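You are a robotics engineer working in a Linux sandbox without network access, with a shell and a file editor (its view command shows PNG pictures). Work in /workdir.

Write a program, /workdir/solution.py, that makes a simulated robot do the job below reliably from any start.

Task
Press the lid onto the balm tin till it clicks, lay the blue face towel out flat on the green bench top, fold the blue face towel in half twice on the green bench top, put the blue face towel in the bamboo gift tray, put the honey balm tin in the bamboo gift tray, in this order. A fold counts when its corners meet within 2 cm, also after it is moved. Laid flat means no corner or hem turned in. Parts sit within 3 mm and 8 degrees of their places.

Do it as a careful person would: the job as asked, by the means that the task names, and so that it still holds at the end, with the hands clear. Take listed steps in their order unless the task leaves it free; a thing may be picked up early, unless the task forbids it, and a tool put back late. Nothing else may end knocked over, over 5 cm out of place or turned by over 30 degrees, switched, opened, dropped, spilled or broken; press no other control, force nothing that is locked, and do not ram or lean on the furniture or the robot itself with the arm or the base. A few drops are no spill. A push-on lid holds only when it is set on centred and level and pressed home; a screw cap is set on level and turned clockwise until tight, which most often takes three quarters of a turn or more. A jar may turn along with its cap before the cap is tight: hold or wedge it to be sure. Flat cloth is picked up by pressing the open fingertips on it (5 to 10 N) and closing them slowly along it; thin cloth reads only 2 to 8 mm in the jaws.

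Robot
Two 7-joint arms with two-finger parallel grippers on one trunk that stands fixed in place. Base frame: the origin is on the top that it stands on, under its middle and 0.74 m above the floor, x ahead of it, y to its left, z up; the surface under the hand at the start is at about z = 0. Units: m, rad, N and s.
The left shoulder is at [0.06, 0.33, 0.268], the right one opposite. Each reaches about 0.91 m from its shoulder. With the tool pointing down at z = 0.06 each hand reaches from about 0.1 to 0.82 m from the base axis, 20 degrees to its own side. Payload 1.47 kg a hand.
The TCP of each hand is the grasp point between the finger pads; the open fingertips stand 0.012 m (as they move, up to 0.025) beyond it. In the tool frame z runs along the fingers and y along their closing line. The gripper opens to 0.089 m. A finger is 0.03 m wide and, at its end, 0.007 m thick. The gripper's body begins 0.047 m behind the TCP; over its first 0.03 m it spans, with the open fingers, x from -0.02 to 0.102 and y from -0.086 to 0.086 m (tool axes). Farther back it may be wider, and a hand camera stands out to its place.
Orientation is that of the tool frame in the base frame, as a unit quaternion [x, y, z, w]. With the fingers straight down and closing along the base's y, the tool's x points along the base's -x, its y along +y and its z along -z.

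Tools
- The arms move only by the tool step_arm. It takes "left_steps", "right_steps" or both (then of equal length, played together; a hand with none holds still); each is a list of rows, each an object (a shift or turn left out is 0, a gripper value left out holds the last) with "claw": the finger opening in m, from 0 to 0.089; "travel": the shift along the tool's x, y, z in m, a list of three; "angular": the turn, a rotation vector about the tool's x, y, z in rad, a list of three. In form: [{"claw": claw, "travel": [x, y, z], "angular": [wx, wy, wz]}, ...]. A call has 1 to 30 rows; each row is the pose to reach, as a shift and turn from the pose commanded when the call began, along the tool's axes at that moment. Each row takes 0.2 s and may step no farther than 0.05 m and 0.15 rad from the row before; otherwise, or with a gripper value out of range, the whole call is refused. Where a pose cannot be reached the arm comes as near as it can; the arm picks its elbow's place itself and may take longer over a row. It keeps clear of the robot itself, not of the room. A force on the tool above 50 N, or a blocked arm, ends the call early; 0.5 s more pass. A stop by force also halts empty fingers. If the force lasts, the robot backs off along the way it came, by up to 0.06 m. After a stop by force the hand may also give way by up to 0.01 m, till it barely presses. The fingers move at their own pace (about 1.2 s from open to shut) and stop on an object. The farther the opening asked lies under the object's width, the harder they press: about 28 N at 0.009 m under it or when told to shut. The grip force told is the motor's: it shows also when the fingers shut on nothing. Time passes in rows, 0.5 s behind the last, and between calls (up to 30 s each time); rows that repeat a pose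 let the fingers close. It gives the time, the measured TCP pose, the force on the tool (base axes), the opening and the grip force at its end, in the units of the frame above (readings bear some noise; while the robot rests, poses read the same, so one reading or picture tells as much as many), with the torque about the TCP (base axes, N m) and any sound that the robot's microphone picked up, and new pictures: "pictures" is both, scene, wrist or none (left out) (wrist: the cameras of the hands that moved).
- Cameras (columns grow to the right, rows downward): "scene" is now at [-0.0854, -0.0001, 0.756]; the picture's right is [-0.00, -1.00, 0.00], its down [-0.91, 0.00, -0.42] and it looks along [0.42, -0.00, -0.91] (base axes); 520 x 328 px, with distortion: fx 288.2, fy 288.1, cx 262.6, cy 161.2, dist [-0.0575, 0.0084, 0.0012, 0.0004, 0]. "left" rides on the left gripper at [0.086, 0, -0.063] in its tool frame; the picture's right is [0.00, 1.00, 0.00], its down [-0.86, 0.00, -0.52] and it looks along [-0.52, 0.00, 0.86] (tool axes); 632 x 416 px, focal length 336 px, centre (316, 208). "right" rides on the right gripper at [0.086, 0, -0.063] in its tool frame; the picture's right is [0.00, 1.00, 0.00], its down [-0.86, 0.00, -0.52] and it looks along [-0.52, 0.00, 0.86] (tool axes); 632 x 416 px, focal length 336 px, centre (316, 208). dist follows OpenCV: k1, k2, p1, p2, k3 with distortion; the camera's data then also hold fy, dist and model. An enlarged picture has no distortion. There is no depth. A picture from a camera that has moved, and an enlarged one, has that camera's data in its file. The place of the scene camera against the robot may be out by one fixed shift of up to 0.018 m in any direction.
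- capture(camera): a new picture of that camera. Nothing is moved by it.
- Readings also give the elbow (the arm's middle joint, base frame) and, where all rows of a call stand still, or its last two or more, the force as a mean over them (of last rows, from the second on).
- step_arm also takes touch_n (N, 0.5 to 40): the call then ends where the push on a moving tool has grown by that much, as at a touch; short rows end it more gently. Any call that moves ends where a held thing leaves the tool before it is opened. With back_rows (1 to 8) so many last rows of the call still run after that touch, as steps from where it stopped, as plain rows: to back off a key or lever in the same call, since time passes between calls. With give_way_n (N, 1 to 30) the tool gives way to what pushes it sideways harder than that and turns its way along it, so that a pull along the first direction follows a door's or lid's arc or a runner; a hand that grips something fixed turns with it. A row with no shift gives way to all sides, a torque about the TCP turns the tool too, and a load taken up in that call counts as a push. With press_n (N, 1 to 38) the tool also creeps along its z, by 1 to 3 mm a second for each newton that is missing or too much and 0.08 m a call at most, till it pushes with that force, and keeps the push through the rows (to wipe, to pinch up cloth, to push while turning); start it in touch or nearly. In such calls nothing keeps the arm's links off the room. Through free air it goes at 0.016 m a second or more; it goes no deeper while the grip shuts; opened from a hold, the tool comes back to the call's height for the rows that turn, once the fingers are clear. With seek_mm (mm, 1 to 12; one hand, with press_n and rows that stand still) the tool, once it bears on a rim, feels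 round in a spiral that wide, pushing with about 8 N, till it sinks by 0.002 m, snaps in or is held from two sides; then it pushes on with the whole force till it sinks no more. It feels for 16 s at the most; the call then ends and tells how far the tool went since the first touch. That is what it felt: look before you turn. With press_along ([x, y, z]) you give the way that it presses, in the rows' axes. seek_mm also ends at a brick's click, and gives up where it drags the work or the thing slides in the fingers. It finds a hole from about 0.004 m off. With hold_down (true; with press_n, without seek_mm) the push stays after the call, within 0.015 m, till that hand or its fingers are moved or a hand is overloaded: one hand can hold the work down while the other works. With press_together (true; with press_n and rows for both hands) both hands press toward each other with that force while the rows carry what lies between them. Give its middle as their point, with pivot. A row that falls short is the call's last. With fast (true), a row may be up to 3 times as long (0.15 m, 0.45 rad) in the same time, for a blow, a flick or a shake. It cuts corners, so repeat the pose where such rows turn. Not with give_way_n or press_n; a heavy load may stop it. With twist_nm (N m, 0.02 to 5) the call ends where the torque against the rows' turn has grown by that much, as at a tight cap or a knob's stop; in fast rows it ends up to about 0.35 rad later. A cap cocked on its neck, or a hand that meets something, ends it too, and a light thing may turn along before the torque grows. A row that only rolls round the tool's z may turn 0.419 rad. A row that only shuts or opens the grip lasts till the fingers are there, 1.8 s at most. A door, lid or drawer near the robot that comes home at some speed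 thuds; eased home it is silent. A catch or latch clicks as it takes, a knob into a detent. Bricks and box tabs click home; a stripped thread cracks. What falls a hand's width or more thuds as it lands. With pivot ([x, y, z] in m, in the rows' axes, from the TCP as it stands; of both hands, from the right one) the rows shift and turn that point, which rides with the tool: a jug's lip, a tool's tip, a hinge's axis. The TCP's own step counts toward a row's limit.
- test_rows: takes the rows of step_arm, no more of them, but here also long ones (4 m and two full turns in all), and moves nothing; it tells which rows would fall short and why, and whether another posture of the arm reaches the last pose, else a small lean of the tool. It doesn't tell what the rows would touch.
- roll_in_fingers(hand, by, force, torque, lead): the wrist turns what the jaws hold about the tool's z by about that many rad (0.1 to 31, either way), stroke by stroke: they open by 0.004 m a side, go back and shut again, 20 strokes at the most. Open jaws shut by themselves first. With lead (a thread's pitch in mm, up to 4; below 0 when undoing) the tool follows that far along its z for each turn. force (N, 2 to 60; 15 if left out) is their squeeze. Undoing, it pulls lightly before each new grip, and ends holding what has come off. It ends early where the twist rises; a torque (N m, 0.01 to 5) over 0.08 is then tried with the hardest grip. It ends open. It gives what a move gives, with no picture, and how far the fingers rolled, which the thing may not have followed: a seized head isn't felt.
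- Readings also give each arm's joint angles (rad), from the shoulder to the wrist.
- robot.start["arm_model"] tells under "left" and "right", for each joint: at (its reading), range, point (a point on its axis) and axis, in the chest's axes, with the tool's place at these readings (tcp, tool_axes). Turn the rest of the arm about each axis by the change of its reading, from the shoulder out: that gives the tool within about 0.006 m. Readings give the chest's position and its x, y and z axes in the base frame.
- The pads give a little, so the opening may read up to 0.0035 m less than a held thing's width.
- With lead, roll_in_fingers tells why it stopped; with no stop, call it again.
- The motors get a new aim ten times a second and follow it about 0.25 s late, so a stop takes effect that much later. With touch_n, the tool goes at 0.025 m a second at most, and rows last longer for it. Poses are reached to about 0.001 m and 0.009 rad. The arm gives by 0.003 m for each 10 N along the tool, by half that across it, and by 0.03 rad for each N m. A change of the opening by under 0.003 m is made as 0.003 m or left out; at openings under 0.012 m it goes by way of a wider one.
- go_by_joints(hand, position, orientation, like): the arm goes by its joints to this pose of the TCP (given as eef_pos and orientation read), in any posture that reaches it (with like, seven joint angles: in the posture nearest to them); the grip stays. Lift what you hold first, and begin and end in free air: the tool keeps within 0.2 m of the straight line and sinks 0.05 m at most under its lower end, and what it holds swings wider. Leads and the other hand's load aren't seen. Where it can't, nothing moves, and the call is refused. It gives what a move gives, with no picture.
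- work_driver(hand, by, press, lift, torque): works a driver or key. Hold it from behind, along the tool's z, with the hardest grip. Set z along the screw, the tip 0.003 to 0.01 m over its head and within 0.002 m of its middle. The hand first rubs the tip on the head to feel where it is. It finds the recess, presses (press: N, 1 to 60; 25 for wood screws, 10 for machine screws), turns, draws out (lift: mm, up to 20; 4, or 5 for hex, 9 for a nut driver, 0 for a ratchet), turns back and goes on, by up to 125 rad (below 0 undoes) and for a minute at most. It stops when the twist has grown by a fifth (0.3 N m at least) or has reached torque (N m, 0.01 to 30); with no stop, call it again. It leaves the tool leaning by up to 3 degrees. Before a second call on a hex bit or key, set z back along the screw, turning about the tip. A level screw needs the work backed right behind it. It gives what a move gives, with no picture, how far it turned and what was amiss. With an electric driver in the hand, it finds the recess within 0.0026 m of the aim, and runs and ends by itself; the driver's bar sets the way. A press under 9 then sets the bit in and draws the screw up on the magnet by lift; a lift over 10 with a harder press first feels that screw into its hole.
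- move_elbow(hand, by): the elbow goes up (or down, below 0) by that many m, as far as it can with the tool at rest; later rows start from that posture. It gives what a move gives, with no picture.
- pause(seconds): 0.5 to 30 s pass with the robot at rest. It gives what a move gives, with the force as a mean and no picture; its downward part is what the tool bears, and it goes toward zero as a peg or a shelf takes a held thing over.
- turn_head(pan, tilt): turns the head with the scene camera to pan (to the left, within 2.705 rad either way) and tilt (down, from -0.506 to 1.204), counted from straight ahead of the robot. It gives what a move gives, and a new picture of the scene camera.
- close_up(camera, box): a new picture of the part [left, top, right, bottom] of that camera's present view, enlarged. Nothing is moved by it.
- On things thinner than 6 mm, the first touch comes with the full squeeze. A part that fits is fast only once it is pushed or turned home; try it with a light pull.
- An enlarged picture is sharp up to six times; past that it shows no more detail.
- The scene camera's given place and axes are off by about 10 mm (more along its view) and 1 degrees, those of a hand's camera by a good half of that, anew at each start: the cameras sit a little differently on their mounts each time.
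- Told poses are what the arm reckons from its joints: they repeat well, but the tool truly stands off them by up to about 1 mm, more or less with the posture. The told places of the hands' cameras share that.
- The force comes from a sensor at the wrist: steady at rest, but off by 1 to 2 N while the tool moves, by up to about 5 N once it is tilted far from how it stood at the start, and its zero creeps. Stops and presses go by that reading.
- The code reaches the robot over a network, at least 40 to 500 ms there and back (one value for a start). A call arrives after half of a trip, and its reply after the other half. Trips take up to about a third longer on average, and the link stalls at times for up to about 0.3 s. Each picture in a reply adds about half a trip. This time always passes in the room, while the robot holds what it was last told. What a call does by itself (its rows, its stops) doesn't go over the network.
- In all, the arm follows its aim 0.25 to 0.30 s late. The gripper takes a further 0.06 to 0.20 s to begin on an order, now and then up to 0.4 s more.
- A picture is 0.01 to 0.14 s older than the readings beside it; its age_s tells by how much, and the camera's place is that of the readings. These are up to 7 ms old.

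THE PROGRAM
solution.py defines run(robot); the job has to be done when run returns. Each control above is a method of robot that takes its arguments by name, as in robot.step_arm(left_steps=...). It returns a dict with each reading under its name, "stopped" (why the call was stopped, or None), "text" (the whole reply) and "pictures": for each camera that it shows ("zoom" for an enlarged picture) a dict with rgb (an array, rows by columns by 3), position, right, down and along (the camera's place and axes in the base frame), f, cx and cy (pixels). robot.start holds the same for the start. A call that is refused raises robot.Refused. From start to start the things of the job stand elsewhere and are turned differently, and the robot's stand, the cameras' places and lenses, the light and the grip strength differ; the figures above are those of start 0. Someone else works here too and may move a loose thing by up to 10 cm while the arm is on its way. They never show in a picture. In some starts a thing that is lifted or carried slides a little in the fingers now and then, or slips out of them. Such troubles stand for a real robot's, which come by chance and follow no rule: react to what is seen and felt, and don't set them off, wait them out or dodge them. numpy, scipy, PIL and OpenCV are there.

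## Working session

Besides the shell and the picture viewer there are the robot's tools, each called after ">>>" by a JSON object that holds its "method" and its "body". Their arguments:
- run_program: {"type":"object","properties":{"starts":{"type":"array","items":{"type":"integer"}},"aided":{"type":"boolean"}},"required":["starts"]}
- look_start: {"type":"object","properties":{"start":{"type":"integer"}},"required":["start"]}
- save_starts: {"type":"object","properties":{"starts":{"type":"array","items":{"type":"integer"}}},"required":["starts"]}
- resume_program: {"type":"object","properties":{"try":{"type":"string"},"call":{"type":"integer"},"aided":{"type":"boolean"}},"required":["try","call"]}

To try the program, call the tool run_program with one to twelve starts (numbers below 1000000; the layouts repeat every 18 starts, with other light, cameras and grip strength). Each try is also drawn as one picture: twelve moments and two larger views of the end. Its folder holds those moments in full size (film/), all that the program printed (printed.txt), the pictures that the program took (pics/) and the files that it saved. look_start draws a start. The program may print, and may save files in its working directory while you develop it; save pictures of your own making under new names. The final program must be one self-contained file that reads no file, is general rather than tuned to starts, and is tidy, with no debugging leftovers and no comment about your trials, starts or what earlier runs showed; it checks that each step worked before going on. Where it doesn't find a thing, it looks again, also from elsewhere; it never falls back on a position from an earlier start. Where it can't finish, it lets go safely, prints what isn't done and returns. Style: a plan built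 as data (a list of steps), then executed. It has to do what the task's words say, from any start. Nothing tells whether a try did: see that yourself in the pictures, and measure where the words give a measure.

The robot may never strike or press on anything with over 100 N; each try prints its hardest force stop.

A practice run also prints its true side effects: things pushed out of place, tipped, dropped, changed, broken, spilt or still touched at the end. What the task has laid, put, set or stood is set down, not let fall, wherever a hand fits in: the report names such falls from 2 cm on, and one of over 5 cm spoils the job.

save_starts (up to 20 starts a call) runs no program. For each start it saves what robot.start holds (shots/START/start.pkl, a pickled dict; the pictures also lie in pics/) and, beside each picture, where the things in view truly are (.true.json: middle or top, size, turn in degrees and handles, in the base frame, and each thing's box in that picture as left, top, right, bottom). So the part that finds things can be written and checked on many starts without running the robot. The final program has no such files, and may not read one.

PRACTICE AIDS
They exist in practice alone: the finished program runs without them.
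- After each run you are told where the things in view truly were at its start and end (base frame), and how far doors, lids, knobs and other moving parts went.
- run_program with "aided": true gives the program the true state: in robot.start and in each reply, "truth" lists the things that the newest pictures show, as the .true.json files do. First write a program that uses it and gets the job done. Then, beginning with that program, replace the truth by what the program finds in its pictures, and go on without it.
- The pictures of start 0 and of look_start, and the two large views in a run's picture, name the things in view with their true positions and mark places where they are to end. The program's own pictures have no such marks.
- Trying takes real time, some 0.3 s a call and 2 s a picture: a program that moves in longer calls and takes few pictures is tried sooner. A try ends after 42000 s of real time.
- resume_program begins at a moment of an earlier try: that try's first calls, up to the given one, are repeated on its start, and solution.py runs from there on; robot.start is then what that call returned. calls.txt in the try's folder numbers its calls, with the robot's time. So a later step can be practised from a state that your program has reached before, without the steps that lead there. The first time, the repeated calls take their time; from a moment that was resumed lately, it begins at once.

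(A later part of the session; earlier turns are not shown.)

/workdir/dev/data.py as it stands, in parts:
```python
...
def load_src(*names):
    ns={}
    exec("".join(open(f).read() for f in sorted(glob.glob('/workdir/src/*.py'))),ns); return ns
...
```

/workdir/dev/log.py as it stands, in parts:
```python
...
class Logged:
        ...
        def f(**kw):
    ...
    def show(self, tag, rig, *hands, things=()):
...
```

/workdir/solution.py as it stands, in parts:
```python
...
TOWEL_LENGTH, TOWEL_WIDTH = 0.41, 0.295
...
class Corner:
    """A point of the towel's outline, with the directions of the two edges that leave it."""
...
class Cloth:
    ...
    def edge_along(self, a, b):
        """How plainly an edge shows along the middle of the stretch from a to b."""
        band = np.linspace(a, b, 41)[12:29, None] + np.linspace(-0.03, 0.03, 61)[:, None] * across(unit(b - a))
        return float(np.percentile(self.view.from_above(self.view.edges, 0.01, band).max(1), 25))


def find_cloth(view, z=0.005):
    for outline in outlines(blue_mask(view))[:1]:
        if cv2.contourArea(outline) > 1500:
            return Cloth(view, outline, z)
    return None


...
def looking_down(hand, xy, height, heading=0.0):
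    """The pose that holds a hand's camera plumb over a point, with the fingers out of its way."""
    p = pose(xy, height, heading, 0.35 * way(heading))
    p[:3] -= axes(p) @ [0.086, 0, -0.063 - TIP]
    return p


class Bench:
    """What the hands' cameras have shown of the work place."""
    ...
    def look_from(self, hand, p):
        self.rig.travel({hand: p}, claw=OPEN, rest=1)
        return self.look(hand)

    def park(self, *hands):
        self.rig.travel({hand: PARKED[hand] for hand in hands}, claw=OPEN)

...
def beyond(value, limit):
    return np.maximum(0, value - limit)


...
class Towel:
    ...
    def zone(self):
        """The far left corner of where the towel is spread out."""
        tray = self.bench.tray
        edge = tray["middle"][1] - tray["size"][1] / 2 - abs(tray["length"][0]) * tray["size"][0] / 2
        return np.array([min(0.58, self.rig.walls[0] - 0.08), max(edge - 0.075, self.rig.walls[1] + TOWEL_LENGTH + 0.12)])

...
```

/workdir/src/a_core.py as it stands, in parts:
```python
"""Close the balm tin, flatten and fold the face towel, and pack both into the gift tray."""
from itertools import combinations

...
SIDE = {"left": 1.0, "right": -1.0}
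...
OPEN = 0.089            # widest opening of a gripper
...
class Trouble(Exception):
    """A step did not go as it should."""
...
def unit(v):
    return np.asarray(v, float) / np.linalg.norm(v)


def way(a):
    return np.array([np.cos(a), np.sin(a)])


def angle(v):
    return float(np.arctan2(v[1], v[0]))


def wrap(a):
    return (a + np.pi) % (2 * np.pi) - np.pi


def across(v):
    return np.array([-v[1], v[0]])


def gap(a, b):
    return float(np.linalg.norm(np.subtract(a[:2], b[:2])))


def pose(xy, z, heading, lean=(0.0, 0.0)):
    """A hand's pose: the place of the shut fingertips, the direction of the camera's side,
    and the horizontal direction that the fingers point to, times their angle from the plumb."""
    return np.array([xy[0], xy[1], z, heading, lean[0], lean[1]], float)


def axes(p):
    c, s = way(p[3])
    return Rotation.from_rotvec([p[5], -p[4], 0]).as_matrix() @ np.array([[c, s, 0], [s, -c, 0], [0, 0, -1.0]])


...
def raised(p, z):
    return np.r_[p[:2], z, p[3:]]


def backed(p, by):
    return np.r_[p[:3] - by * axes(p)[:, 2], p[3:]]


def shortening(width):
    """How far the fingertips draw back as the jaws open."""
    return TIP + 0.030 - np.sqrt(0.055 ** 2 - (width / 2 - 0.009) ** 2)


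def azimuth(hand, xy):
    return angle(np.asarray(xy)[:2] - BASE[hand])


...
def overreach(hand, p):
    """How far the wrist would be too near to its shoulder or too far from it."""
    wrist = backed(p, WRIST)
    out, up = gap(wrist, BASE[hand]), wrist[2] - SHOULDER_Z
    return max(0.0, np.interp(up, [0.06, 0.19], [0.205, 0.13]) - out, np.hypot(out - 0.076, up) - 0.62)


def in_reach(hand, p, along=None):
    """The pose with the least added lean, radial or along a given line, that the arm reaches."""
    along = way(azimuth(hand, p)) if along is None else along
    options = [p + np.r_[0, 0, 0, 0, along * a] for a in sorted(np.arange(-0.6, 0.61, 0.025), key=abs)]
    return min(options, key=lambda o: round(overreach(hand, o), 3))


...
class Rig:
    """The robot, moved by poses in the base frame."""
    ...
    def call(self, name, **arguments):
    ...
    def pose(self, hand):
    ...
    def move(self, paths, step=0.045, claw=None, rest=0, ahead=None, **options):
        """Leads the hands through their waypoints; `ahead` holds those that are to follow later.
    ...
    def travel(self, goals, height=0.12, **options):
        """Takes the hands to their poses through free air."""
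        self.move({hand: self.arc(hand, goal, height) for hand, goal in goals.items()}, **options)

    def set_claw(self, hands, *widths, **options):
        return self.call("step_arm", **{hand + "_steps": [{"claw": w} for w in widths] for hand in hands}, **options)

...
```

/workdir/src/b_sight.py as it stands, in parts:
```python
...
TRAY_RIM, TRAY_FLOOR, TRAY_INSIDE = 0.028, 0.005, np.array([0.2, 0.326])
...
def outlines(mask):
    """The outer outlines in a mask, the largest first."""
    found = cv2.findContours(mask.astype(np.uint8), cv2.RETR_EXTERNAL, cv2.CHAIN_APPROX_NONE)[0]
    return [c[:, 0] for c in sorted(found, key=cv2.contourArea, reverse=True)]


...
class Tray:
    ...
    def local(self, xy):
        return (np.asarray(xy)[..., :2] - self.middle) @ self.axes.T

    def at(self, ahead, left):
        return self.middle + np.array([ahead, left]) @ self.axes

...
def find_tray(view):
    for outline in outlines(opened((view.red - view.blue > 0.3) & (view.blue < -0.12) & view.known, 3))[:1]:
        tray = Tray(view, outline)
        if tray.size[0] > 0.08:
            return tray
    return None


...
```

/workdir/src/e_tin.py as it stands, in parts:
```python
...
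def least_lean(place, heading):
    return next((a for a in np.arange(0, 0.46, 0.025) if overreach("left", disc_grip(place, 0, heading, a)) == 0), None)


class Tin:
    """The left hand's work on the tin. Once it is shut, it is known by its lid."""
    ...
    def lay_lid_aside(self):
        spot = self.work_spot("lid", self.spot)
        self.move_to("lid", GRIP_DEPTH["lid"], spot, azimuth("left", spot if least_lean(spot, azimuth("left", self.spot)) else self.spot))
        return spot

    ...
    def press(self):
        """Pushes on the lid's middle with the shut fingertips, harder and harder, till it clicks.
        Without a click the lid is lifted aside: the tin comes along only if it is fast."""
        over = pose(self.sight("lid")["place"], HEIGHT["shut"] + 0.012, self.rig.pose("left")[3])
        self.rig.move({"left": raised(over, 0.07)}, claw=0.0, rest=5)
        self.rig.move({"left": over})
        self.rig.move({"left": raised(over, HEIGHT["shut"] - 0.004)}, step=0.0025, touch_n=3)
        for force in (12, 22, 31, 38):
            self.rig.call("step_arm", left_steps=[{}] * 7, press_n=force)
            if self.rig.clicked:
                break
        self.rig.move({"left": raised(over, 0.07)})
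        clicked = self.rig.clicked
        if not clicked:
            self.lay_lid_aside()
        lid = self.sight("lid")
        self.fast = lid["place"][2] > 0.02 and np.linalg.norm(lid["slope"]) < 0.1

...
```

```bash
cd /workdir && python3 - <<'EOF'
s=open('src/e_tin.py').read()
s=s.replace('''azimuth("left", spot if least_lean(spot, azimuth("left", self.spot)) else self.spot))''','''azimuth("left", self.spot))''')
s=s.replace('''        clicked = self.rig.clicked
        if not clicked:
''','''        if not self.rig.clicked:
''')
open('src/e_tin.py','w').write(s)
s=open('src/b_sight.py').read()
s=s.replace('''    """The outer outlines in a mask, the largest first."""
    found = cv2.findContours(mask.astype(np.uint8), cv2.RETR_EXTERNAL, cv2.CHAIN_APPROX_NONE)[0]
    return [c[:, 0] for c in sorted(found, key=cv2.contourArea, reverse=True)]
''','''    """The outlines of a mask's patches, the largest first."""
    found, nesting = cv2.findContours(mask.astype(np.uint8), cv2.RETR_CCOMP, cv2.CHAIN_APPROX_NONE)
    return sorted((c[:, 0] for i, c in enumerate(found) if nesting[0, i, 3] < 0), key=cv2.contourArea, reverse=True)
''')
open('src/b_sight.py','w').write(s)
EOF
cat > src/f_towel.py <<'EOF'


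# ---------------------------------------------------------------- the towel

INWARD = {"left": -np.pi / 2, "right": np.pi / 2}      # from each hand to the other, while both hold the towel
LAYING = [(0.03, 1.02), (0.2, 0.9), (0.54, 0.66), (0.85, 0.36), (1.05, 0.12), (1.12, 0.06)]  # ahead and up, in towel widths
ARCHES = {1: [(0.03, 0.04), (0.2, 0.08), (0.45, 0.09), (0.7, 0.06), (0.86, 0.04), (1, 0.024)],     # of a fold, by its layers:
          2: [(0.03, 0.04), (0.2, 0.10), (0.45, 0.13), (0.7, 0.09), (0.88, 0.05), (1, 0.032)]}     # share of the way, height
LANDING = {1: 0.028, 2: 0.036}                          # how far past the fingers a folded hem comes to lie
INSET = {1: 0.02, 2: 0.03, 4: 0.06}                     # of a grip from its corner
CREEP = {"left": -0.003, "right": 0.010}                # the first fold's inner corners go so much inward: the second draws them out
SIDES = {1: (TOWEL_WIDTH, TOWEL_LENGTH), 2: (0.146, 0.413), 4: (0.15, 0.207)}


class Towel:
    """Both hands' work on the towel."""

    def __init__(self, rig, bench):
        self.rig, self.bench = rig, bench
        self.place, self.cloth, self.corners = None, None, None
        self.twist = {}             # of each holding hand's heading against the way to the other grip
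        self.trailed = None         # where the tip lies that hung lowest, which is a true corner
        self.missed = []            # where grips led to nothing

    def look(self, z):
        """Looks down on the whole towel."""
        self.bench.park("left")
        middle = self.bench.zone() - [TOWEL_WIDTH / 2, TOWEL_LENGTH / 2]
        places = [middle - [0.04, 0.08] if self.place is None else self.place, middle, middle + [0, 0.25], middle - [0.12, 0]]
        for height in (0.48, 0.5, 0.56, 0.6, 0.6, 0.6, 0.6):
            xy = np.clip((places.pop(0) if places else middle) + [0.02, 0], [0.3, self.rig.walls[1] + 0.22], [self.rig.walls[0] - 0.15, 0.2])
            cloth = find_cloth(self.bench.look_from("right", looking_down("right", xy, height)), z)
            if cloth and cloth.whole:
                self.cloth, self.place = cloth, cloth.middle
                return cloth
            if cloth:
                places.insert(0, (cloth.points.min(0) + cloth.points.max(0)) / 2)
        raise Trouble("the towel is not in sight as a whole")

    def lies_in(self, layers, stray=0.012, margins=(0.016, 0.016)):
        """Looks whether the towel lies as a rectangle of so many layers, with its length across the bench."""
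        self.cloth = None
        quad, misfit = self.look(0.002 + 0.003 * layers).quad()
        self.corners = [Corner(quad[i], [unit(quad[j % 4] - quad[i]) for j in (i - 1, i + 1)]) for i in range(4)]
        sides = np.linalg.norm(np.roll(quad, -1, 0) - quad, axis=1).reshape(2, 2)
        return misfit < stray and (np.abs(sides - SIDES[layers]) < margins).all()

    def crowding(self, p):
        """How far the gripper's body would come too near to a wall."""
        body = p[:2] + np.array([[0.11, 0.035, -0.1], [0.11, -0.035, -0.1], [0, 0.07, -0.1], [0, -0.07, -0.1],
                                 [-0.05, 0, -0.2]]) @ axes(p)[:2].T
        return max(0.0, body[:, 0].max() + 0.012 - self.rig.walls[0], self.rig.walls[1] + 0.012 - body[:, 1].min())

    def awkwardness(self, hand, p):
        return 50 * overreach(hand, p) + 100 * self.crowding(p) + np.linalg.norm(p[4:])

    def grip(self, hand, xy, along, later, lean=(0.0, 0.0)):
        """The pose for a pinch that closes across `along`, such that the wrist can turn that to a later pose's heading."""
        options = []
        for twist in np.pi * np.arange(-2, 3):
            heading = later[3] + wrap(angle(along) - later[3]) + twist
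            winding = max(abs(heading - azimuth(hand, xy)), abs(later[3] + twist - azimuth(hand, later)))
            for tilt in np.arange(-0.6, 0.61, 0.025):
                p = pose(xy, 0, heading, lean + tilt * way(heading))
                options.append((5 * beyond(winding, 2.3) + 0.5 * (twist != 0) + self.awkwardness(hand, p), twist, p))
        _, self.twist[hand], p = min(options, key=lambda option: option[0])
        return p

    def tip_grip(self, hand, corner, along, later):
        """The pose, opening and push that scoop up a whole tip, with both fingers on the bench."""
        return self.grip(hand, corner.place + 0.035 * corner.inward, along, later), 0.08 if corner.opening > 1.15 else 0.065, 7

    def top_grip(self, hand, corner, along, later):
        """The same for a pleat of the top layer alone, with both fingers on the cloth."""
        return self.grip(hand, corner.place + 0.06 * corner.inward, along, later), 0.03, 5

    def hem_grip(self, hand, corner, along, later, layers=1):
        """The same for a hem, with one finger beside it on the bench and one on the cloth."""
        hem = max(corner.edges, key=lambda edge: edge @ along)
        onto = across(hem) * np.sign(across(hem) @ corner.inward)
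        width = 0.033 + 0.005 * layers
        return self.grip(hand, corner.place + INSET[layers] * hem + (width / 2 - 0.007) * onto, along, later,
                         onto * 0.0033 * layers / width), width, 7

    def sight(self, hand, corner, layers=1):
        """The corner as the hand over it sees it."""
        cloth = find_cloth(self.bench.look(hand), 0.002 + 0.003 * layers)
        near = [c for c in (cloth.corners(15 if layers == 1 else 24) if cloth else [])
                if gap(c.place, corner.place) < 0.03 and c.inward @ corner.inward > 0.7]
        if not near:
            raise Trouble("the towel's corner is not where it showed")
        return min(near, key=lambda c: gap(c.place, corner.place))

    def take(self, corners, plan, layers=1):
        """Looks at the corners from close by and pinches them; `plan` gives the hands' grips for them."""
        grips = {hand: grip[0] for hand, grip in plan(corners).items()}
        self.rig.travel({hand: backed(p, 0.085) for hand, p in grips.items()}, claw=OPEN, rest=1,
                        ahead={hand: [p] for hand, p in grips.items()})
        self.pinch(plan({hand: self.sight(hand, corner, layers) for hand, corner in corners.items()}))

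    def pinch(self, grips):
        """Sets the open fingertips down and closes them slowly while they press."""
        widths = {hand: width for hand, (_, width, _) in grips.items()}

        def down_to(*heights):
            return {hand: [backed(p, z - shortening(width)) for z in heights] for hand, (p, width, _) in grips.items()}

        self.rig.move(down_to(0.06, 0.025), step=0.02, claw=widths, rest=1)
        self.rig.move(down_to(-0.006), step=0.005, touch_n=2.5)
        for shares in ((1, 1, 1, 0.5), (0,)):
            self.rig.call("step_arm", press_n=max(push for _, _, push in grips.values()),
                          **{hand + "_steps": [{"claw": width * share} for share in shares] for hand, width in widths.items()})
        self.check_hold(*grips)

    def check_hold(self, *hands):
        for hand in hands:
            if not 0.0015 < self.rig.width(hand) < 0.03:
                raise Trouble(f"the {hand} hand doesn't hold the towel")

    def release(self, *hands, width=0.02):
        self.rig.set_claw(hands, width)
        self.rig.move({hand: in_reach(hand, backed(self.rig.pose(hand), 0.07)) for hand in hands}, step=0.025)

    def let_go(self):
        """Lowers the towel onto its zone if it is in the air, and opens the hands."""
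        shut = {hand: self.rig.pose(hand) for hand in SIDE if self.rig.width(hand) < 0.03}
        if any(p[2] > 0.06 and self.rig.width(hand) > 0.0015 for hand, p in shut.items()):
            x, y = self.bench.zone() - [0.1, 0]
            shift = np.clip(middle := np.mean([p[1] for p in shut.values()]), y - 0.3, y - 0.15) - middle
            self.rig.move({hand: [in_reach(hand, pose((x - back, p[1] + shift), z, p[3]))
                                  for back, z in ((0.15, max(p[2], 0.08)), (0, 0.04))] for hand, p in shut.items()}, step=0.03)
            self.place = None
        if shut:
            self.rig.set_claw(shut, 0.04)

    def take_tip(self, hand, corner, later, grip):
        self.take({hand: corner}, lambda seen: {hand: grip(hand, seen[hand], seen[hand].inward, later)})

    def hem_grips(self, corners, later):
        along = unit(corners["left"].place - corners["right"].place)
        return {hand: (self.tip_grip if corner.opening < 1.15 else self.hem_grip)(hand, corner, -SIDE[hand] * along, later[hand])
                for hand, corner in corners.items()}

    def take_hem(self, corners, later):
        """Pinches a hem near both its ends."""
        self.take(corners, lambda seen: self.hem_grips(seen, later))

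    def held_at(self, x, z, span, twist):
        """The poses of both hands that hold a stretch of the towel across the middle of its zone."""
        middle = self.bench.zone()[1] - TOWEL_LENGTH / 2
        return {hand: in_reach(hand, pose((x, middle + SIDE[hand] * span / 2), z, INWARD[hand] + twist.get(hand, 0)), way(0))
                for hand in SIDE}

    def lay(self, longest, depth):
        """Hangs the towel up between the hands, draws it taut and lays it down away from the robot."""
        last = self.bench.zone()[0] - 0.02
        first = max(0.19, last - 1.12 * depth)
        here = {hand: self.rig.pose(hand) for hand in SIDE}
        hung = self.held_at(first, 1.1 * depth, min(gap(*here.values()), longest - 0.01) - 0.01, self.twist)
        self.rig.move({hand: [in_reach(hand, raised(here[hand], max(0.1, here[hand][2]))),
                              in_reach(hand, raised((here[hand] + hung[hand]) / 2, hung[hand][2])), hung[hand]]
                       for hand in SIDE}, step=0.035, rest=2)
        self.rig.move(self.held_at(first, 1.1 * depth, longest, self.twist), step=0.004, touch_n=2)
        self.check_hold(*SIDE)
        span = gap(self.rig.pose("left"), self.rig.pose("right")) - 0.004
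        path = [self.held_at(first + (last - first) * ahead / 1.12, up * depth, span, self.twist) for ahead, up in LAYING]
        self.rig.move({hand: [poses[hand] for poses in path] for hand in SIDE}, step=0.03)
        self.release(*SIDE)
        self.place, self.missed = self.bench.zone() - [depth / 2, TOWEL_LENGTH / 2], []
        return path[-1]["left"][:2]

    def misses(self, corner):
        return sum(gap(corner.place, place) < 0.03 for place in self.missed)

    def lay_by_tips(self, cloth, layered):
        """Lifts the towel by a tip, trails it over the bench, and lays it out by that tip and the trailing one."""
        later = self.held_at(0.2, 0.3, 0.45, {})

        def merit(tip):
            known = self.trailed is not None and gap(tip.place, self.trailed) < 0.07
            return (0.2 * known + (tip.place[0] if layered else gap(tip.place, cloth.middle)) - 0.05 * tip.opening - 0.15 * self.misses(tip)
                    - 0.1 * self.awkwardness("right", self.tip_grip("right", tip, tip.inward, later["right"])[0]))

        tip = max(cloth.corners(), key=merit, default=None)
        if tip is None:
            raise Trouble("the towel shows no corner")
        grip = self.top_grip if layered or self.misses(tip) % 2 else self.tip_grip
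        self.missed.append(tip.place)
        self.take_tip("right", tip, later["right"], grip)
        start, heading = self.bench.zone() - [0.2, 0.02], INWARD["right"] + self.twist["right"]
        here = self.rig.pose("right")
        trail = [in_reach("right", pose(start - [0, by], z, heading)) for by, z in ((0, 0.49), (0.08, 0.435), (0.25, 0.355), (0.37, 0.245))]
        self.rig.move({"right": [in_reach("right", raised(here, 0.12)), in_reach("right", raised((here + trail[0]) / 2, 0.4)), trail[0]]},
                      rest=3, ahead={"right": trail})
        self.rig.move({"right": trail}, step=0.035)
        self.check_hold("right")
        cloth = find_cloth(self.bench.look_from("left", looking_down("left", start - [0, 0.02], 0.33)))
        tip = max(cloth.corners() if cloth else [], key=lambda c: c.place[1], default=None)
        if tip is None:
            raise Trouble("the towel's trailing tip is not in sight")
        self.take_tip("left", tip, later["left"], self.tip_grip)
        self.trailed = self.lay(0.47, 0.24)

    def long_hem(self, cloth):
        """The corners at the ends of a long hem that lies open on top and within reach, if there is one."""
        later, options = self.held_at(0.2, 0.3, 0.37, {}), []
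        for pair in combinations(cloth.corners(), 2):
            left, right = sorted(pair, key=lambda c: -c.place[1])
            misfit = abs(gap(left.place, right.place) - TOWEL_LENGTH)
            if misfit > 0.06 or max(left.opening, right.opening) > 2.0 or left.place[1] - right.place[1] < 0.2:
                continue
            corners, edge = {"left": left, "right": right}, cloth.edge_along(left.place, right.place)
            awkward = max(self.awkwardness(hand, grip[0]) for hand, grip in self.hem_grips(corners, later).items())
            if edge > 0.015 and awkward < 1 and self.misses(left) + self.misses(right) < 4:
                options.append((misfit + 0.02 * awkward - min(edge, 0.04) - 0.02 * (left.place[0] + right.place[0]), corners))
        return min(options, key=lambda option: option[0])[1] if options else None

    def spread(self):
        """One round towards a flat towel: by a long hem if one shows, else by two tips."""
        cloth = self.cloth or self.look(0.005)
        quad, stray = cloth.quad()
        layered = stray < 0.025 and cloth.spread < 0.75 and all(abs(unit(quad[i] - quad[i - 1]) @ unit(quad[i - 1] - quad[i - 2])) < 0.3 for i in range(4))
        corners = None if layered else self.long_hem(cloth)
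        if corners is None:
            return self.lay_by_tips(cloth, layered)
        self.missed += [corner.place for corner in corners.values()]
        self.take_hem(corners, self.held_at(0.2, 0.3, 0.37, {}))
        self.lay(TOWEL_LENGTH - 0.02, TOWEL_WIDTH)
        self.trailed = None

    def flat(self):
        return self.lies_in(1) and gap(self.corners[1].place, self.bench.zone()) < 0.06 and abs(self.corners[1].edges[1][0]) < 0.2

    def fold(self, goals, ahead, insets, layers):
        """Carries the held corners over to the goal corners, lets them down there and lets go."""
        starts = {hand: self.rig.pose(hand) for hand in goals}

        def course(corners):
            ways = {}
            for hand, corner in corners.items():
                start, hem = starts[hand], min(corner.edges, key=lambda edge: abs(edge @ ahead))
                end = corner.place + insets[hand] * hem - LANDING[layers] * ahead
                ways[hand] = [in_reach(hand, pose(start[:2] + share * (end - start[:2]), z, start[3], start[4:]))
                              for share, z in ARCHES[layers]]
            return ways

        dragged = {hand: Corner(corner.place - 0.015 * ahead, corner.edges) for hand, corner in goals.items()}
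        self.rig.move({hand: poses[:-1] for hand, poses in course(dragged).items()}, step=0.025, rest=2)
        seen = {hand: self.sight(hand, corner, layers) for hand, corner in dragged.items()}
        self.rig.move({hand: poses[-1] for hand, poses in course(seen).items()}, step=0.01)
        self.check_hold(*goals)
        self.release(*goals, width=0.015 + 0.005 * layers)
        self.place = np.mean([corner.place for corner in goals.values()], axis=0) - 0.08 * ahead

    def fold_once(self):
        """Folds the near hem onto the far one."""
        near_left, far_left, far_right, near_right = self.corners
        goals = {"left": far_left, "right": far_right}
        self.take_hem({"left": near_left, "right": near_right}, {hand: pose(goal.place, 0, INWARD[hand]) for hand, goal in goals.items()})
        self.fold(goals, unit(far_left.place + far_right.place - near_left.place - near_right.place),
                  {hand: INSET[1] + CREEP[hand] for hand in SIDE}, 1)

    def folded_once(self):
        return self.lies_in(2, 0.012, (0.009, 0.016))

    def leftward(self):
        near_left, far_left, far_right, near_right = self.corners
        return unit(near_left.place + far_left.place - near_right.place - far_right.place)

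    def take_end(self, hand, corner, towards, layers, later):
        """Pinches all layers of a short side, near its far corner."""
        along = unit(towards.place - corner.place)
        self.take({hand: corner}, lambda seen: {hand: self.hem_grip(hand, seen[hand], along, pose(later, 0, angle(along)), layers)}, layers)

    def fold_twice(self):
        """Folds the right end onto the left one."""
        _, far_left, far_right, near_right = self.corners
        self.take_end("right", far_right, near_right, 2, far_left.place)
        self.fold({"right": far_left}, self.leftward(), {"right": INSET[2]}, 2)

    def folded_twice(self):
        return self.lies_in(4, 0.014, (0.014, 0.016))

    def pack(self):
        """Draws the folded towel by its open end over the tray's rim and lets it down inside.
        The hand stays low and keeps its lean, so that the layers don't slide on each other."""
        near_left, far_left, far_right, near_right = self.corners
        self.bench.park("right")
        self.bench.find_tray()
        tray, ahead = self.bench.tray, self.leftward()
        self.take_end("left", far_left, near_left, 4, tray.middle)
        held = self.rig.pose("left")
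        turn = wrap(angle(tray.length) - angle(ahead))
        aside = gap(near_left.place, far_left.place) / 2 - INSET[4]
        end = gap(far_left.place, far_right.place) - TRAY_INSIDE[1] / 2
        lean = Rotation.from_rotvec([0, 0, turn]).apply(np.r_[held[4:], 0])[:2]
        path = [pose(tray.at(aside, left), z, held[3] + turn, lean)
                for left, z in ((-0.19, 0.058), (end - 0.09, 0.058), (end - 0.04, 0.04), (end, 0.025))
                if left > tray.local(held)[1] + 0.02 or left == end]
        self.rig.move({"left": [raised(held, 0.04) + np.r_[0.015 * ahead, 0, 0, 0, 0]] + path}, step=0.022)
        self.check_hold("left")
        self.release("left", width=0.035)
        self.place = tray.middle

    def packed(self):
        """Looks whether the towel lies inside the tray, still folded."""
        cloth = find_cloth(self.bench.find_tray(), 0.018)
        if cloth is None or not cloth.whole:
            return False
        quad, misfit = cloth.quad()
        sides = np.linalg.norm(np.roll(quad, -1, 0) - quad, axis=1).reshape(2, 2)
        return self.bench.tray.holds(cloth.points, -0.006) and misfit < 0.016 and (np.abs(sides - SIDES[4]) < 0.02).all()
EOF
cat > src/z_plan.py <<'EOF'


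# ---------------------------------------------------------------- the plan

Step = namedtuple("Step", "name do check tries rescue", defaults=[None])


def make_plan(rig):
    bench = Bench(rig)
    tin, towel = Tin(rig, bench), Towel(rig, bench)
    return [
        Step("find the bench's edges and the tray", bench.survey, bench.surveyed, 2),
        Step("stand the tin on the bench", tin.stand, tin.stands, 6),
        Step("set the lid on the tin", tin.cover, tin.covered, 6),
        Step("press the lid till it clicks", tin.press, tin.shut, 4),
        Step("lay the towel out flat", towel.spread, towel.flat, 24, towel.let_go),
        Step("fold the towel in half", towel.fold_once, towel.folded_once, 7, towel.let_go),
        Step("fold the towel in half again", towel.fold_twice, towel.folded_twice, 6, towel.let_go),
        Step("put the towel in the tray", towel.pack, towel.packed, 4, towel.let_go),
        Step("put the tin in the tray", tin.pack, tin.packed, 4),
        Step("take the hands clear", bench.park, bench.clear, 2),
    ]


def attempt(action):
    """Carries an action out; gives its result, or the trouble that ended it."""
    try:
        return action()
    except Trouble as trouble:
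        print(f"  trouble: {trouble}")
        return trouble


def holds(step):
    result = attempt(step.check)
    return not isinstance(result, Trouble) and bool(result)


def execute(plan, rig):
    """Does the steps in order. After each, it falls back to the last step whose result still holds.
    Gives the steps that are not done."""
    done, tries = 0, Counter()
    while done < len(plan) and tries[done] < plan[done].tries:
        step = plan[done]
        tries[done] += 1
        print(step.name)
        if isinstance(attempt(step.do), Trouble):
            for action in filter(None, (step.rescue, rig.set_free)):
                attempt(action)
        done += 1
        while done and not holds(plan[done - 1]):
            done -= 1
    return plan[done:]


def run(robot):
    rig = Rig(robot)
    plan = make_plan(rig)
    undone = execute(plan, rig)
    if undone:
        attempt(rig.set_free)
        attempt(plan[-1].do)
        print("Not done: " + "; ".join(step.name for step in undone))
    else:
        print("The job is done.")
EOF
sed -i 's/^from itertools import combinations/from collections import Counter, namedtuple\nfrom itertools import combinations/' src/a_core.py
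cat > dev/hooks.py <<'EOF'


# ================= development hooks =================
TIN, LID, TW = "honey balm tin", "balm tin lid", "blue face towel"
L = None
def next_job():
    import fcntl
    with open("/workdir/dev/queue.txt", "r+") as f:
        fcntl.flock(f, fcntl.LOCK_EX)
        lines = f.read().strip().split("\n"); f.seek(0); f.truncate(); f.write("\n".join(lines[1:]) + "\n")
    print("JOB", lines[0]); return eval(lines[0] or "{}")
def offsets(tag=""):
    if TW not in L.truths: return
    t = L.truths[TW]; o = np.array(t["own_corners"]); d = o[:, None] - o[None]
    print("   OWN", tag, t["own_corners"], "open", t["lies_open"], "top", t["top_z"], "max h %.0f 3d %.0f" % (1000 * np.linalg.norm(d[..., :2], axis=-1).max(), 1000 * np.linalg.norm(d, axis=-1).max()))
def hook(cls, name, before=None, after=None):
    old = getattr(cls, name)
    def new(self, *a, **k):
        if before: before(self, *a, **k)
        out = old(self, *a, **k)
        if after: after(self, out, *a, **k)
        return out
    setattr(cls, name, new)
def snap(tag, w, hands):
    L.capture(camera="scene"); L.show(tag, w.rig, *hands); offsets(tag)
def _sides(w):
    q, m = w.cloth.quad(); return f"quad {q.ravel()} sides {np.linalg.norm(np.roll(q, -1, 0) - q, axis=1)} stray {m:.4f} spread {w.cloth.spread:.3f}"
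hook(Towel, "pinch", before=lambda w, g: print("   grips", {h: (np.round(v[0], 3).tolist(), v[1]) for h, v in g.items()}), after=lambda w, o, g: snap("pinched", w, g))
hook(Towel, "release", before=lambda w, *h, **k: snap("releasing", w, h))
hook(Towel, "sight", after=lambda w, o, h, c, *a: (print("   sight", h, c.place, "->", o.place, np.round(np.degrees([angle(e) for e in o.edges]))), L.show("", w.rig, h), offsets("sight")))
hook(Towel, "lies_in", after=lambda w, o, n, *a: (L.show(f"lies_in {n} {o} " + _sides(w), w.rig), offsets(f"lies{n}")))
hook(Towel, "packed", after=lambda w, o: (L.show(f"packed {o}", w.rig), offsets("packed")))
hook(Cloth, "edge_along", after=lambda c, o, a, b: print("   hem", a, b, "%.3f edge %.3f" % (gap(a, b), o)))
hook(Tin, "sight", after=lambda t, o, k, *a: L.show(f"sight {k} {o['place']} {o['slope']}", t.rig, things=[LID if k == "lid" else TIN]) if L.truths else print("   sight", k, o["place"], o["slope"]))
hook(Bench, "survey", after=lambda b, o: print("   walls", b.rig.walls, "tray", b.tray.middle, b.tray.size, np.degrees(angle(b.tray.length)) - 90, "zone", b.zone()))
def wire(robot):
    global L
    L = Logged(robot); rig = Rig(L); plan = make_plan(rig)
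    return rig, plan, plan[0].do.__self__, plan[1].do.__self__, plan[4].do.__self__
def resumed(robot):
    """the state as after the survey"""
    r, plan, b, t, w = wire(robot); r.walls = np.array([0.0, 0.0]); return r, plan, b, t, w
def finish(undone):
    L.capture(camera="scene"); offsets("end"); print("UNDONE", [s.name for s in undone], "real %.0f" % (_time.time() - L.t0))
EOF
cat > dev/build.sh <<'EOF'
#!/bin/bash
# usage: dev/build.sh <<EOF def run... ; builds an experiment
cat /workdir/src/[a-z]_*.py /workdir/dev/log.py /workdir/dev/hooks.py - > /workdir/solution.py
python3 -m py_compile /workdir/solution.py
EOF
dev/build.sh <<'EOF'
def run(robot):
    r, plan, b, t, w = wire(robot)
    plan = [s._replace(tries=min(s.tries, 5 if "flat" in s.name else 2)) for s in plan]
    finish(execute(plan, r))
EOF
python3 -c "import pyflakes" 2>&1; python3 - <<'EOF'
import sys,time; sys.path.insert(0,'/workdir/dev')
from data import *
import pickle
ns=load_src()
class R: start=pickle.load(open('/workdir/shots/1/start.pkl','rb'))
print(R.start.keys(), R.start['pictures'].keys())
rig=ns['Rig'](R); plan=ns['make_plan'](rig); w=plan[4].do.__self__
t=time.time(); print(w.grip('right',np.array([0.57,-0.33]),np.array([-1.,0]),ns['pose']((0.57,0.07),0,np.pi),np.array([0,0.15])),w.twist,time.time()-t)
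EOF
```

```text
Traceback (most recent call last):
  File "<string>", line 1, in <module>
    import pyflakes
ModuleNotFoundError: No module named 'pyflakes'
dict_keys(['stopped', 'text', 'clock', 'left_eef_pos', 'left_orientation', 'left_wrist_force', 'left_ft_torque', 'left_width', 'left_gripper_force', 'left_joint angles', 'left_elbow', 'right_eef_pos', 'right_orientation', 'right_wrist_force', 'right_ft_torque', 'right_width', 'right_gripper_force', 'right_joint angles', 'right_elbow', 'chest position', 'chest axes', 'head pan, tilt', 'pictures', 'arm_model']) dict_keys(['scene', 'right', 'left'])
[ 0.57       -0.33        0.          3.14159265  0.275       0.15      ] {'right': np.float64(0.0)} 0.011287212371826172
```

>>> {"method": "run_program", "body": {"starts": [36,38,39,40,41,42,44,45,46,48,49,50], "aided": true}}

```text
start 36: the program ran to its end; ended at 413 s after 210 calls; force stops 0; side effects: none; picture: runs/039_start36/film.png
truly, at the start (base frame, m): balm tin lid middle [0.208, 0.346, 0.013], turned -105.0 degrees; blue face towel middle [0.337, -0.326, 0.02], its own corners [[0.337, -0.219, 0.017], [0.42, -0.267, 0.003], [0.398, -0.281, 0.028], [0.184, -0.374, 0.004]], 27% lying open; green bench top top [0.314, 0.005, 0.0], turned -90.0 degrees; bamboo gift tray inside top [0.465, 0.284, 0.005], turned -8.0 degrees; honey balm tin middle [0.287, 0.231, 0.022], turned 96.0 degrees; bamboo gift tray middle [0.465, 0.284, 0.014], turned -8.0 degrees; balm board middle [0.257, 0.3, 0.005], turned -90.0 degrees
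truly, at the end (base frame, m): balm tin lid middle [0.485, 0.401, 0.027], turned -14.0 degrees; blue face towel middle [0.47, 0.243, 0.018], its own corners [[0.54, 0.342, 0.014], [0.54, 0.342, 0.008], [0.519, 0.34, 0.031], [0.524, 0.352, 0.019]], 26% lying open; green bench top top [0.314, 0.005, 0.0], turned -90.0 degrees; bamboo gift tray inside top [0.465, 0.284, 0.005], turned -8.0 degrees; honey balm tin middle [0.485, 0.401, 0.018], turned -125.0 degrees; balm board middle [0.257, 0.302, 0.005], turned -90.0 degrees; bamboo gift tray middle [0.465, 0.284, 0.014], turned -8.0 degrees
08], [0.575, -0.369, 0.025]] open 0.51 top 0.025 max h 392 3d 393
   sight right [0.581 0.025] -> [0.575 0.032] [180. -89.]
[172] t=349.0 real=896  | r [ 0.549 -0.056  0.043  0.006  0.008  0.144] F[0.5, 0.1, -0.4] w=0.0048 g=19.5
   OWN sight [[0.58, 0.023, 0.021], [0.583, 0.023, 0.003], [0.574, -0.057, 0.044], [0.568, -0.059, 0.063]] open 0.3 top 0.063 max h 83 3d 103
[174] t=351.0 real=907 releasing | r [ 0.545 -0.003  0.032  0.014  0.013  0.158] F[0.6, -0.1, -0.2] w=0.0048 g=19.5
   OWN releasing [[0.581, 0.026, 0.018], [0.582, 0.025, 0.003], [0.57, -0.004, 0.033], [0.564, -0.006, 0.052]] open 0.26 top 0.053 max h 36 3d 61
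[178] t=356.1 real=919 lies_in 4 True quad [ 0.437  0.028  0.58   0.029  0.589 -0.177  0.44  -0.181] sides [0.142 0.206 0.149 0.209] stray 0.0080 spread 0.250
   OWN lies4 [[0.583, 0.026, 0.016], [0.582, 0.025, 0.003], [0.565, 0.012, 0.022], [0.564, 0.031, 0.015]] open 0.26 top 0.048 max h 23 3d 29
put the towel in the tray
   [179] go_by_joints  []
   sight left [0.58  0.029] -> [0.585 0.03 ] [-179.  -88.]
[184] t=367.6 real=928  | l [ 0.52   0.031  0.081  0.008  0.001 -0.249] F[0.3, -0.3, -0.2] w=0.0884 g=0.0
   OWN sight [[0.583, 0.026, 0.016], [0.582, 0.025, 0.003], [0.565, 0.012, 0.022], [0.564, 0.031, 0.015]] open 0.26 top 0.048 max h 23 3d 29
   grips {'left': ([0.526, 0.01, 0.0, 0.009, 0.004, -0.249], 0.053000000000000005)}
[189] t=375.7 real=969 pinched | l [ 0.526  0.009  0.012  0.008  0.011 -0.257] F[-0.4, -2.0, 9.0] w=0.01 g=23.9
   OWN pinched [[0.575, 0.021, 0.021], [0.568, 0.03, 0.003], [0.548, 0.008, 0.036], [0.558, 0.024, 0.026]] open 0.25 top 0.048 max h 30 3d 44
[191] t=380.3 real=999 releasing | l [ 0.485  0.331  0.023 -0.151 -0.031 -0.249] F[0.3, -0.1, 2.0] w=0.008 g=18.4
   OWN releasing [[0.536, 0.341, 0.026], [0.535, 0.345, 0.008], [0.507, 0.329, 0.046], [0.515, 0.336, 0.05]] open 0.25 top 0.053 max h 32 3d 50
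[195] t=385.7 real=1015 packed True
   OWN packed [[0.54, 0.342, 0.014], [0.54, 0.342, 0.008], [0.519, 0.34, 0.031], [0.524, 0.352, 0.019]] open 0.26 top 0.052 max h 21 3d 31
put the tin in the tray
[199] t=392.2 real=1021 sight lid [0.31  0.466 0.031] [ 0.026 -0.015]
      balm tin lid [0.307, 0.464, 0.022] tilt 0
[208] t=410.7 real=1040 sight lid [0.486 0.402 0.034] [ 0.008 -0.018]
      balm tin lid [0.485, 0.401, 0.027] tilt 0
take the hands clear
   OWN end [[0.54, 0.342, 0.014], [0.54, 0.342, 0.008], [0.519, 0.34, 0.031], [0.524, 0.352, 0.019]] open 0.26 top 0.052 max h 21 3d 31
UNDONE [] real 1042

start 38: the program ran to its end; ended at 306 s after 145 calls; force stops 2, the hardest at 60 N; side effects: none; picture: runs/039_start38/film.png
truly, at the start (base frame, m): balm tin lid middle [0.195, 0.453, 0.006], turned -119.0 degrees; blue face towel middle [0.338, -0.289, 0.02], its own corners [[0.335, -0.178, 0.015], [0.415, -0.23, 0.003], [0.403, -0.247, 0.022], [0.181, -0.332, 0.004]], 27% lying open; green bench top top [0.315, 0.005, 0.0], turned -90.0 degrees; bamboo gift tray inside top [0.459, 0.331, 0.005], turned -6.0 degrees; honey balm tin middle [0.235, 0.341, 0.022], turned -33.0 degrees
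truly, at the end (base frame, m): blue face towel middle [0.365, -0.267, 0.027], its own corners [[0.501, -0.277, 0.003], [0.334, -0.349, 0.011], [0.392, -0.187, 0.034], [0.281, -0.324, 0.003]], 20% lying open; green bench top top [0.315, 0.005, 0.0], turned -90.0 degrees; bamboo gift tray inside top [0.459, 0.331, 0.005], turned -6.0 degrees; bamboo gift tray middle [0.459, 0.331, 0.014], turned -6.0 degrees; balm board middle [0.257, 0.3, 0.005], turned -90.0 degrees
press of base, trunk or arm so far: 99 N']
   [129] step_arm stopped in row 7 (right hand): the force on the tool changed by as much as was asked; the commanded pose now lies on the ['hardest press of base, trunk or arm so far: 99 N']
   [130] step_arm  ['hardest press of base, trunk or arm so far: 99 N']
   [131] step_arm  ['hardest press of base, trunk or arm so far: 99 N']
[132] t=276.3 real=657 pinched | r [ 0.482 -0.189  0.003  2.059 -0.001 -0.002] F[-2.2, 0.1, 8.9] w=0.0088 g=27.6
   OWN pinched [[0.471, -0.17, 0.019], [0.406, -0.196, 0.009], [0.443, -0.078, 0.05], [0.438, -0.098, 0.003]] open 0.2 top 0.064 max h 124 3d 130
   [133] step_arm  ['hardest press of base, trunk or arm so far: 99 N']
   [134] go_by_joints  ['hardest press of base, trunk or arm so far: 99 N']
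   [135] step_arm  ['hardest press of base, trunk or arm so far: 99 N']
   [136] step_arm  ['hardest press of base, trunk or arm so far: 99 N']
   [138] step_arm  ['left hand out of reach, approached as far as the arm can: row 13 (row 13: the arm would meet the other arm; short by 0.008 m and 0.052 rad)', 'hardest press of base, trunk or arm so far: 99 N']
  trouble: the left hand fell short
   [139] step_arm  ['right hand out of reach, approached as far as the arm can: row 1 (row 1: the arm would meet the other arm; short by 0.025 m and 0.0 rad)', 'hardest press of base, trunk or arm so far: 99 N']
  trouble: the right hand fell short
   [140] step_arm  ['right hand out of reach, approached as far as the arm can: row 1 (row 1: the arm would meet the other arm; short by 0.005 m and 0.0 rad)', 'hardest press of base, trunk or arm so far: 99 N']
  trouble: step_arm was refused: row 1 steps farther than a row can; nothing moved
   [141] step_arm  ['hardest press of base, trunk or arm so far: 99 N']
   [142] step_arm  ['hardest press of base, trunk or arm so far: 99 N']
[143] t=305.7 real=820 lies_in 1 False quad [ 0.283 -0.247  0.386 -0.193  0.525 -0.269  0.28  -0.372] sides [0.116 0.159 0.266 0.125] stray 0.0250 spread 0.195
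   OWN lies1 [[0.501, -0.277, 0.003], [0.334, -0.349, 0.011], [0.392, -0.187, 0.034], [0.281, -0.324, 0.003]] open 0.2 top 0.074 max h 225 3d 225
   OWN end [[0.501, -0.277, 0.003], [0.334, -0.349, 0.011], [0.392, -0.187, 0.034], [0.281, -0.324, 0.003]] open 0.2 top 0.074 max h 225 3d 225
UNDONE ['lay the towel out flat', 'fold the towel in half', 'fold the towel in half again', 'put the towel in the tray', 'put the tin in the tray', 'take the hands clear'] real 821

start 39: the program ran to its end; ended at 245 s after 127 calls; force stops 0; side effects: face towel is still touched; picture: runs/039_start39/film.png
truly, at the start (base frame, m): balm tin lid middle [0.151, 0.538, 0.006], turned -61.0 degrees; blue face towel middle [0.414, -0.185, 0.02], its own corners [[0.368, -0.078, 0.007], [0.47, -0.101, 0.003], [0.469, -0.121, 0.003], [0.298, -0.256, 0.003]], 28% lying open; green bench top top [0.315, 0.105, 0.0], turned -90.0 degrees; bamboo gift tray inside top [0.464, 0.383, 0.005], turned 6.0 degrees; honey balm tin middle [0.227, 0.342, 0.022], turned -132.0 degrees
truly, at the end (base frame, m): blue face towel middle [0.468, -0.154, 0.034], its own corners [[0.35, -0.016, 0.022], [0.435, 0.072, 0.003], [0.518, -0.183, 0.003], [0.523, -0.34, 0.174]], 47% lying open; green bench top top [0.315, 0.105, 0.0], turned -90.0 degrees; bamboo gift tray inside top [0.464, 0.383, 0.005], turned 6.0 degrees; balm board middle [0.257, 0.4, 0.005], turned -90.0 degrees; bamboo gift tray middle [0.464, 0.383, 0.014], turned 6.0 degrees
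, -0.014, 0.003], [0.594, 0.156, 0.003], [0.42, -0.163, 0.004], [0.596, -0.353, 0.004]] open 0.58 top 0.024 max h 509 3d 509
   [108] step_arm stopped in row 8 (right hand): the arm was blocked (forearm on something outside); the commanded pose is now the measure ['the right forearm leant on something, up to 82 N', 'hardest press of base, trunk or arm so far: 37 N']
  trouble: stopped in row 8 (right hand): the arm was blocked (forearm on something outside); the commanded pose is now the measured one
  trouble: go_by_joints was refused: it found no way there; nothing moved
   [109] step_arm stopped in row 30 (left hand): the force on the tool changed by as much as was asked; the commanded pose now lies on the ['the right forearm leant on something, up to 20 N', 'hardest press of base, trunk or arm so far: 37 N']
   [110] step_arm  ['the right forearm leant on something, up to 22 N', 'hardest press of base, trunk or arm so far: 37 N']
  trouble: go_by_joints was refused: it found no way there; nothing moved
   [111] step_arm  ['the right forearm leant on something, up to 26 N', 'hardest press of base, trunk or arm so far: 37 N']
  trouble: go_by_joints was refused: it found no way there; nothing moved
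lay the towel out flat
  trouble: go_by_joints was refused: it found no way there; nothing moved
  trouble: go_by_joints was refused: it found no way there; nothing moved
  trouble: go_by_joints was refused: it found no way there; nothing moved
  trouble: go_by_joints was refused: it found no way there; nothing moved
lay the towel out flat
  trouble: go_by_joints was refused: it found no way there; nothing moved
  trouble: go_by_joints was refused: it found no way there; nothing moved
  trouble: go_by_joints was refused: it found no way there; nothing moved
  trouble: go_by_joints was refused: it found no way there; nothing moved
lay the towel out flat
  trouble: go_by_joints was refused: it found no way there; nothing moved
  trouble: go_by_joints was refused: it found no way there; nothing moved
  trouble: go_by_joints was refused: it found no way there; nothing moved
  trouble: go_by_joints was refused: it found no way there; nothing moved
   OWN end [[0.35, -0.016, 0.022], [0.435, 0.072, 0.003], [0.518, -0.183, 0.003], [0.523, -0.34, 0.174]] open 0.47 top 0.182 max h 421 3d 455
UNDONE ['lay the towel out flat', 'fold the towel in half', 'fold the towel in half again', 'put the towel in the tray', 'put the tin in the tray', 'take the hands clear'] real 542

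start 40: the program ran to its end; ended at 186 s after 100 calls; force stops 0; side effects: face towel is still touched; picture: runs/039_start40/film.png
truly, at the start (base frame, m): balm tin lid middle [0.255, 0.294, 0.012], turned 72.0 degrees; blue face towel middle [0.386, -0.237, 0.02], its own corners [[0.382, -0.125, 0.013], [0.464, -0.176, 0.003], [0.451, -0.198, 0.027], [0.234, -0.271, 0.003]], 27% lying open; green bench top top [0.315, 0.105, 0.0], turned -90.0 degrees; bamboo gift tray inside top [0.474, 0.399, 0.005], turned -8.0 degrees; honey balm tin middle [0.19, 0.369, 0.021], turned 156.0 degrees; bamboo gift tray middle [0.474, 0.399, 0.014], turned -8.0 degrees; balm board middle [0.241, 0.38, 0.005], turned -98.0 degrees
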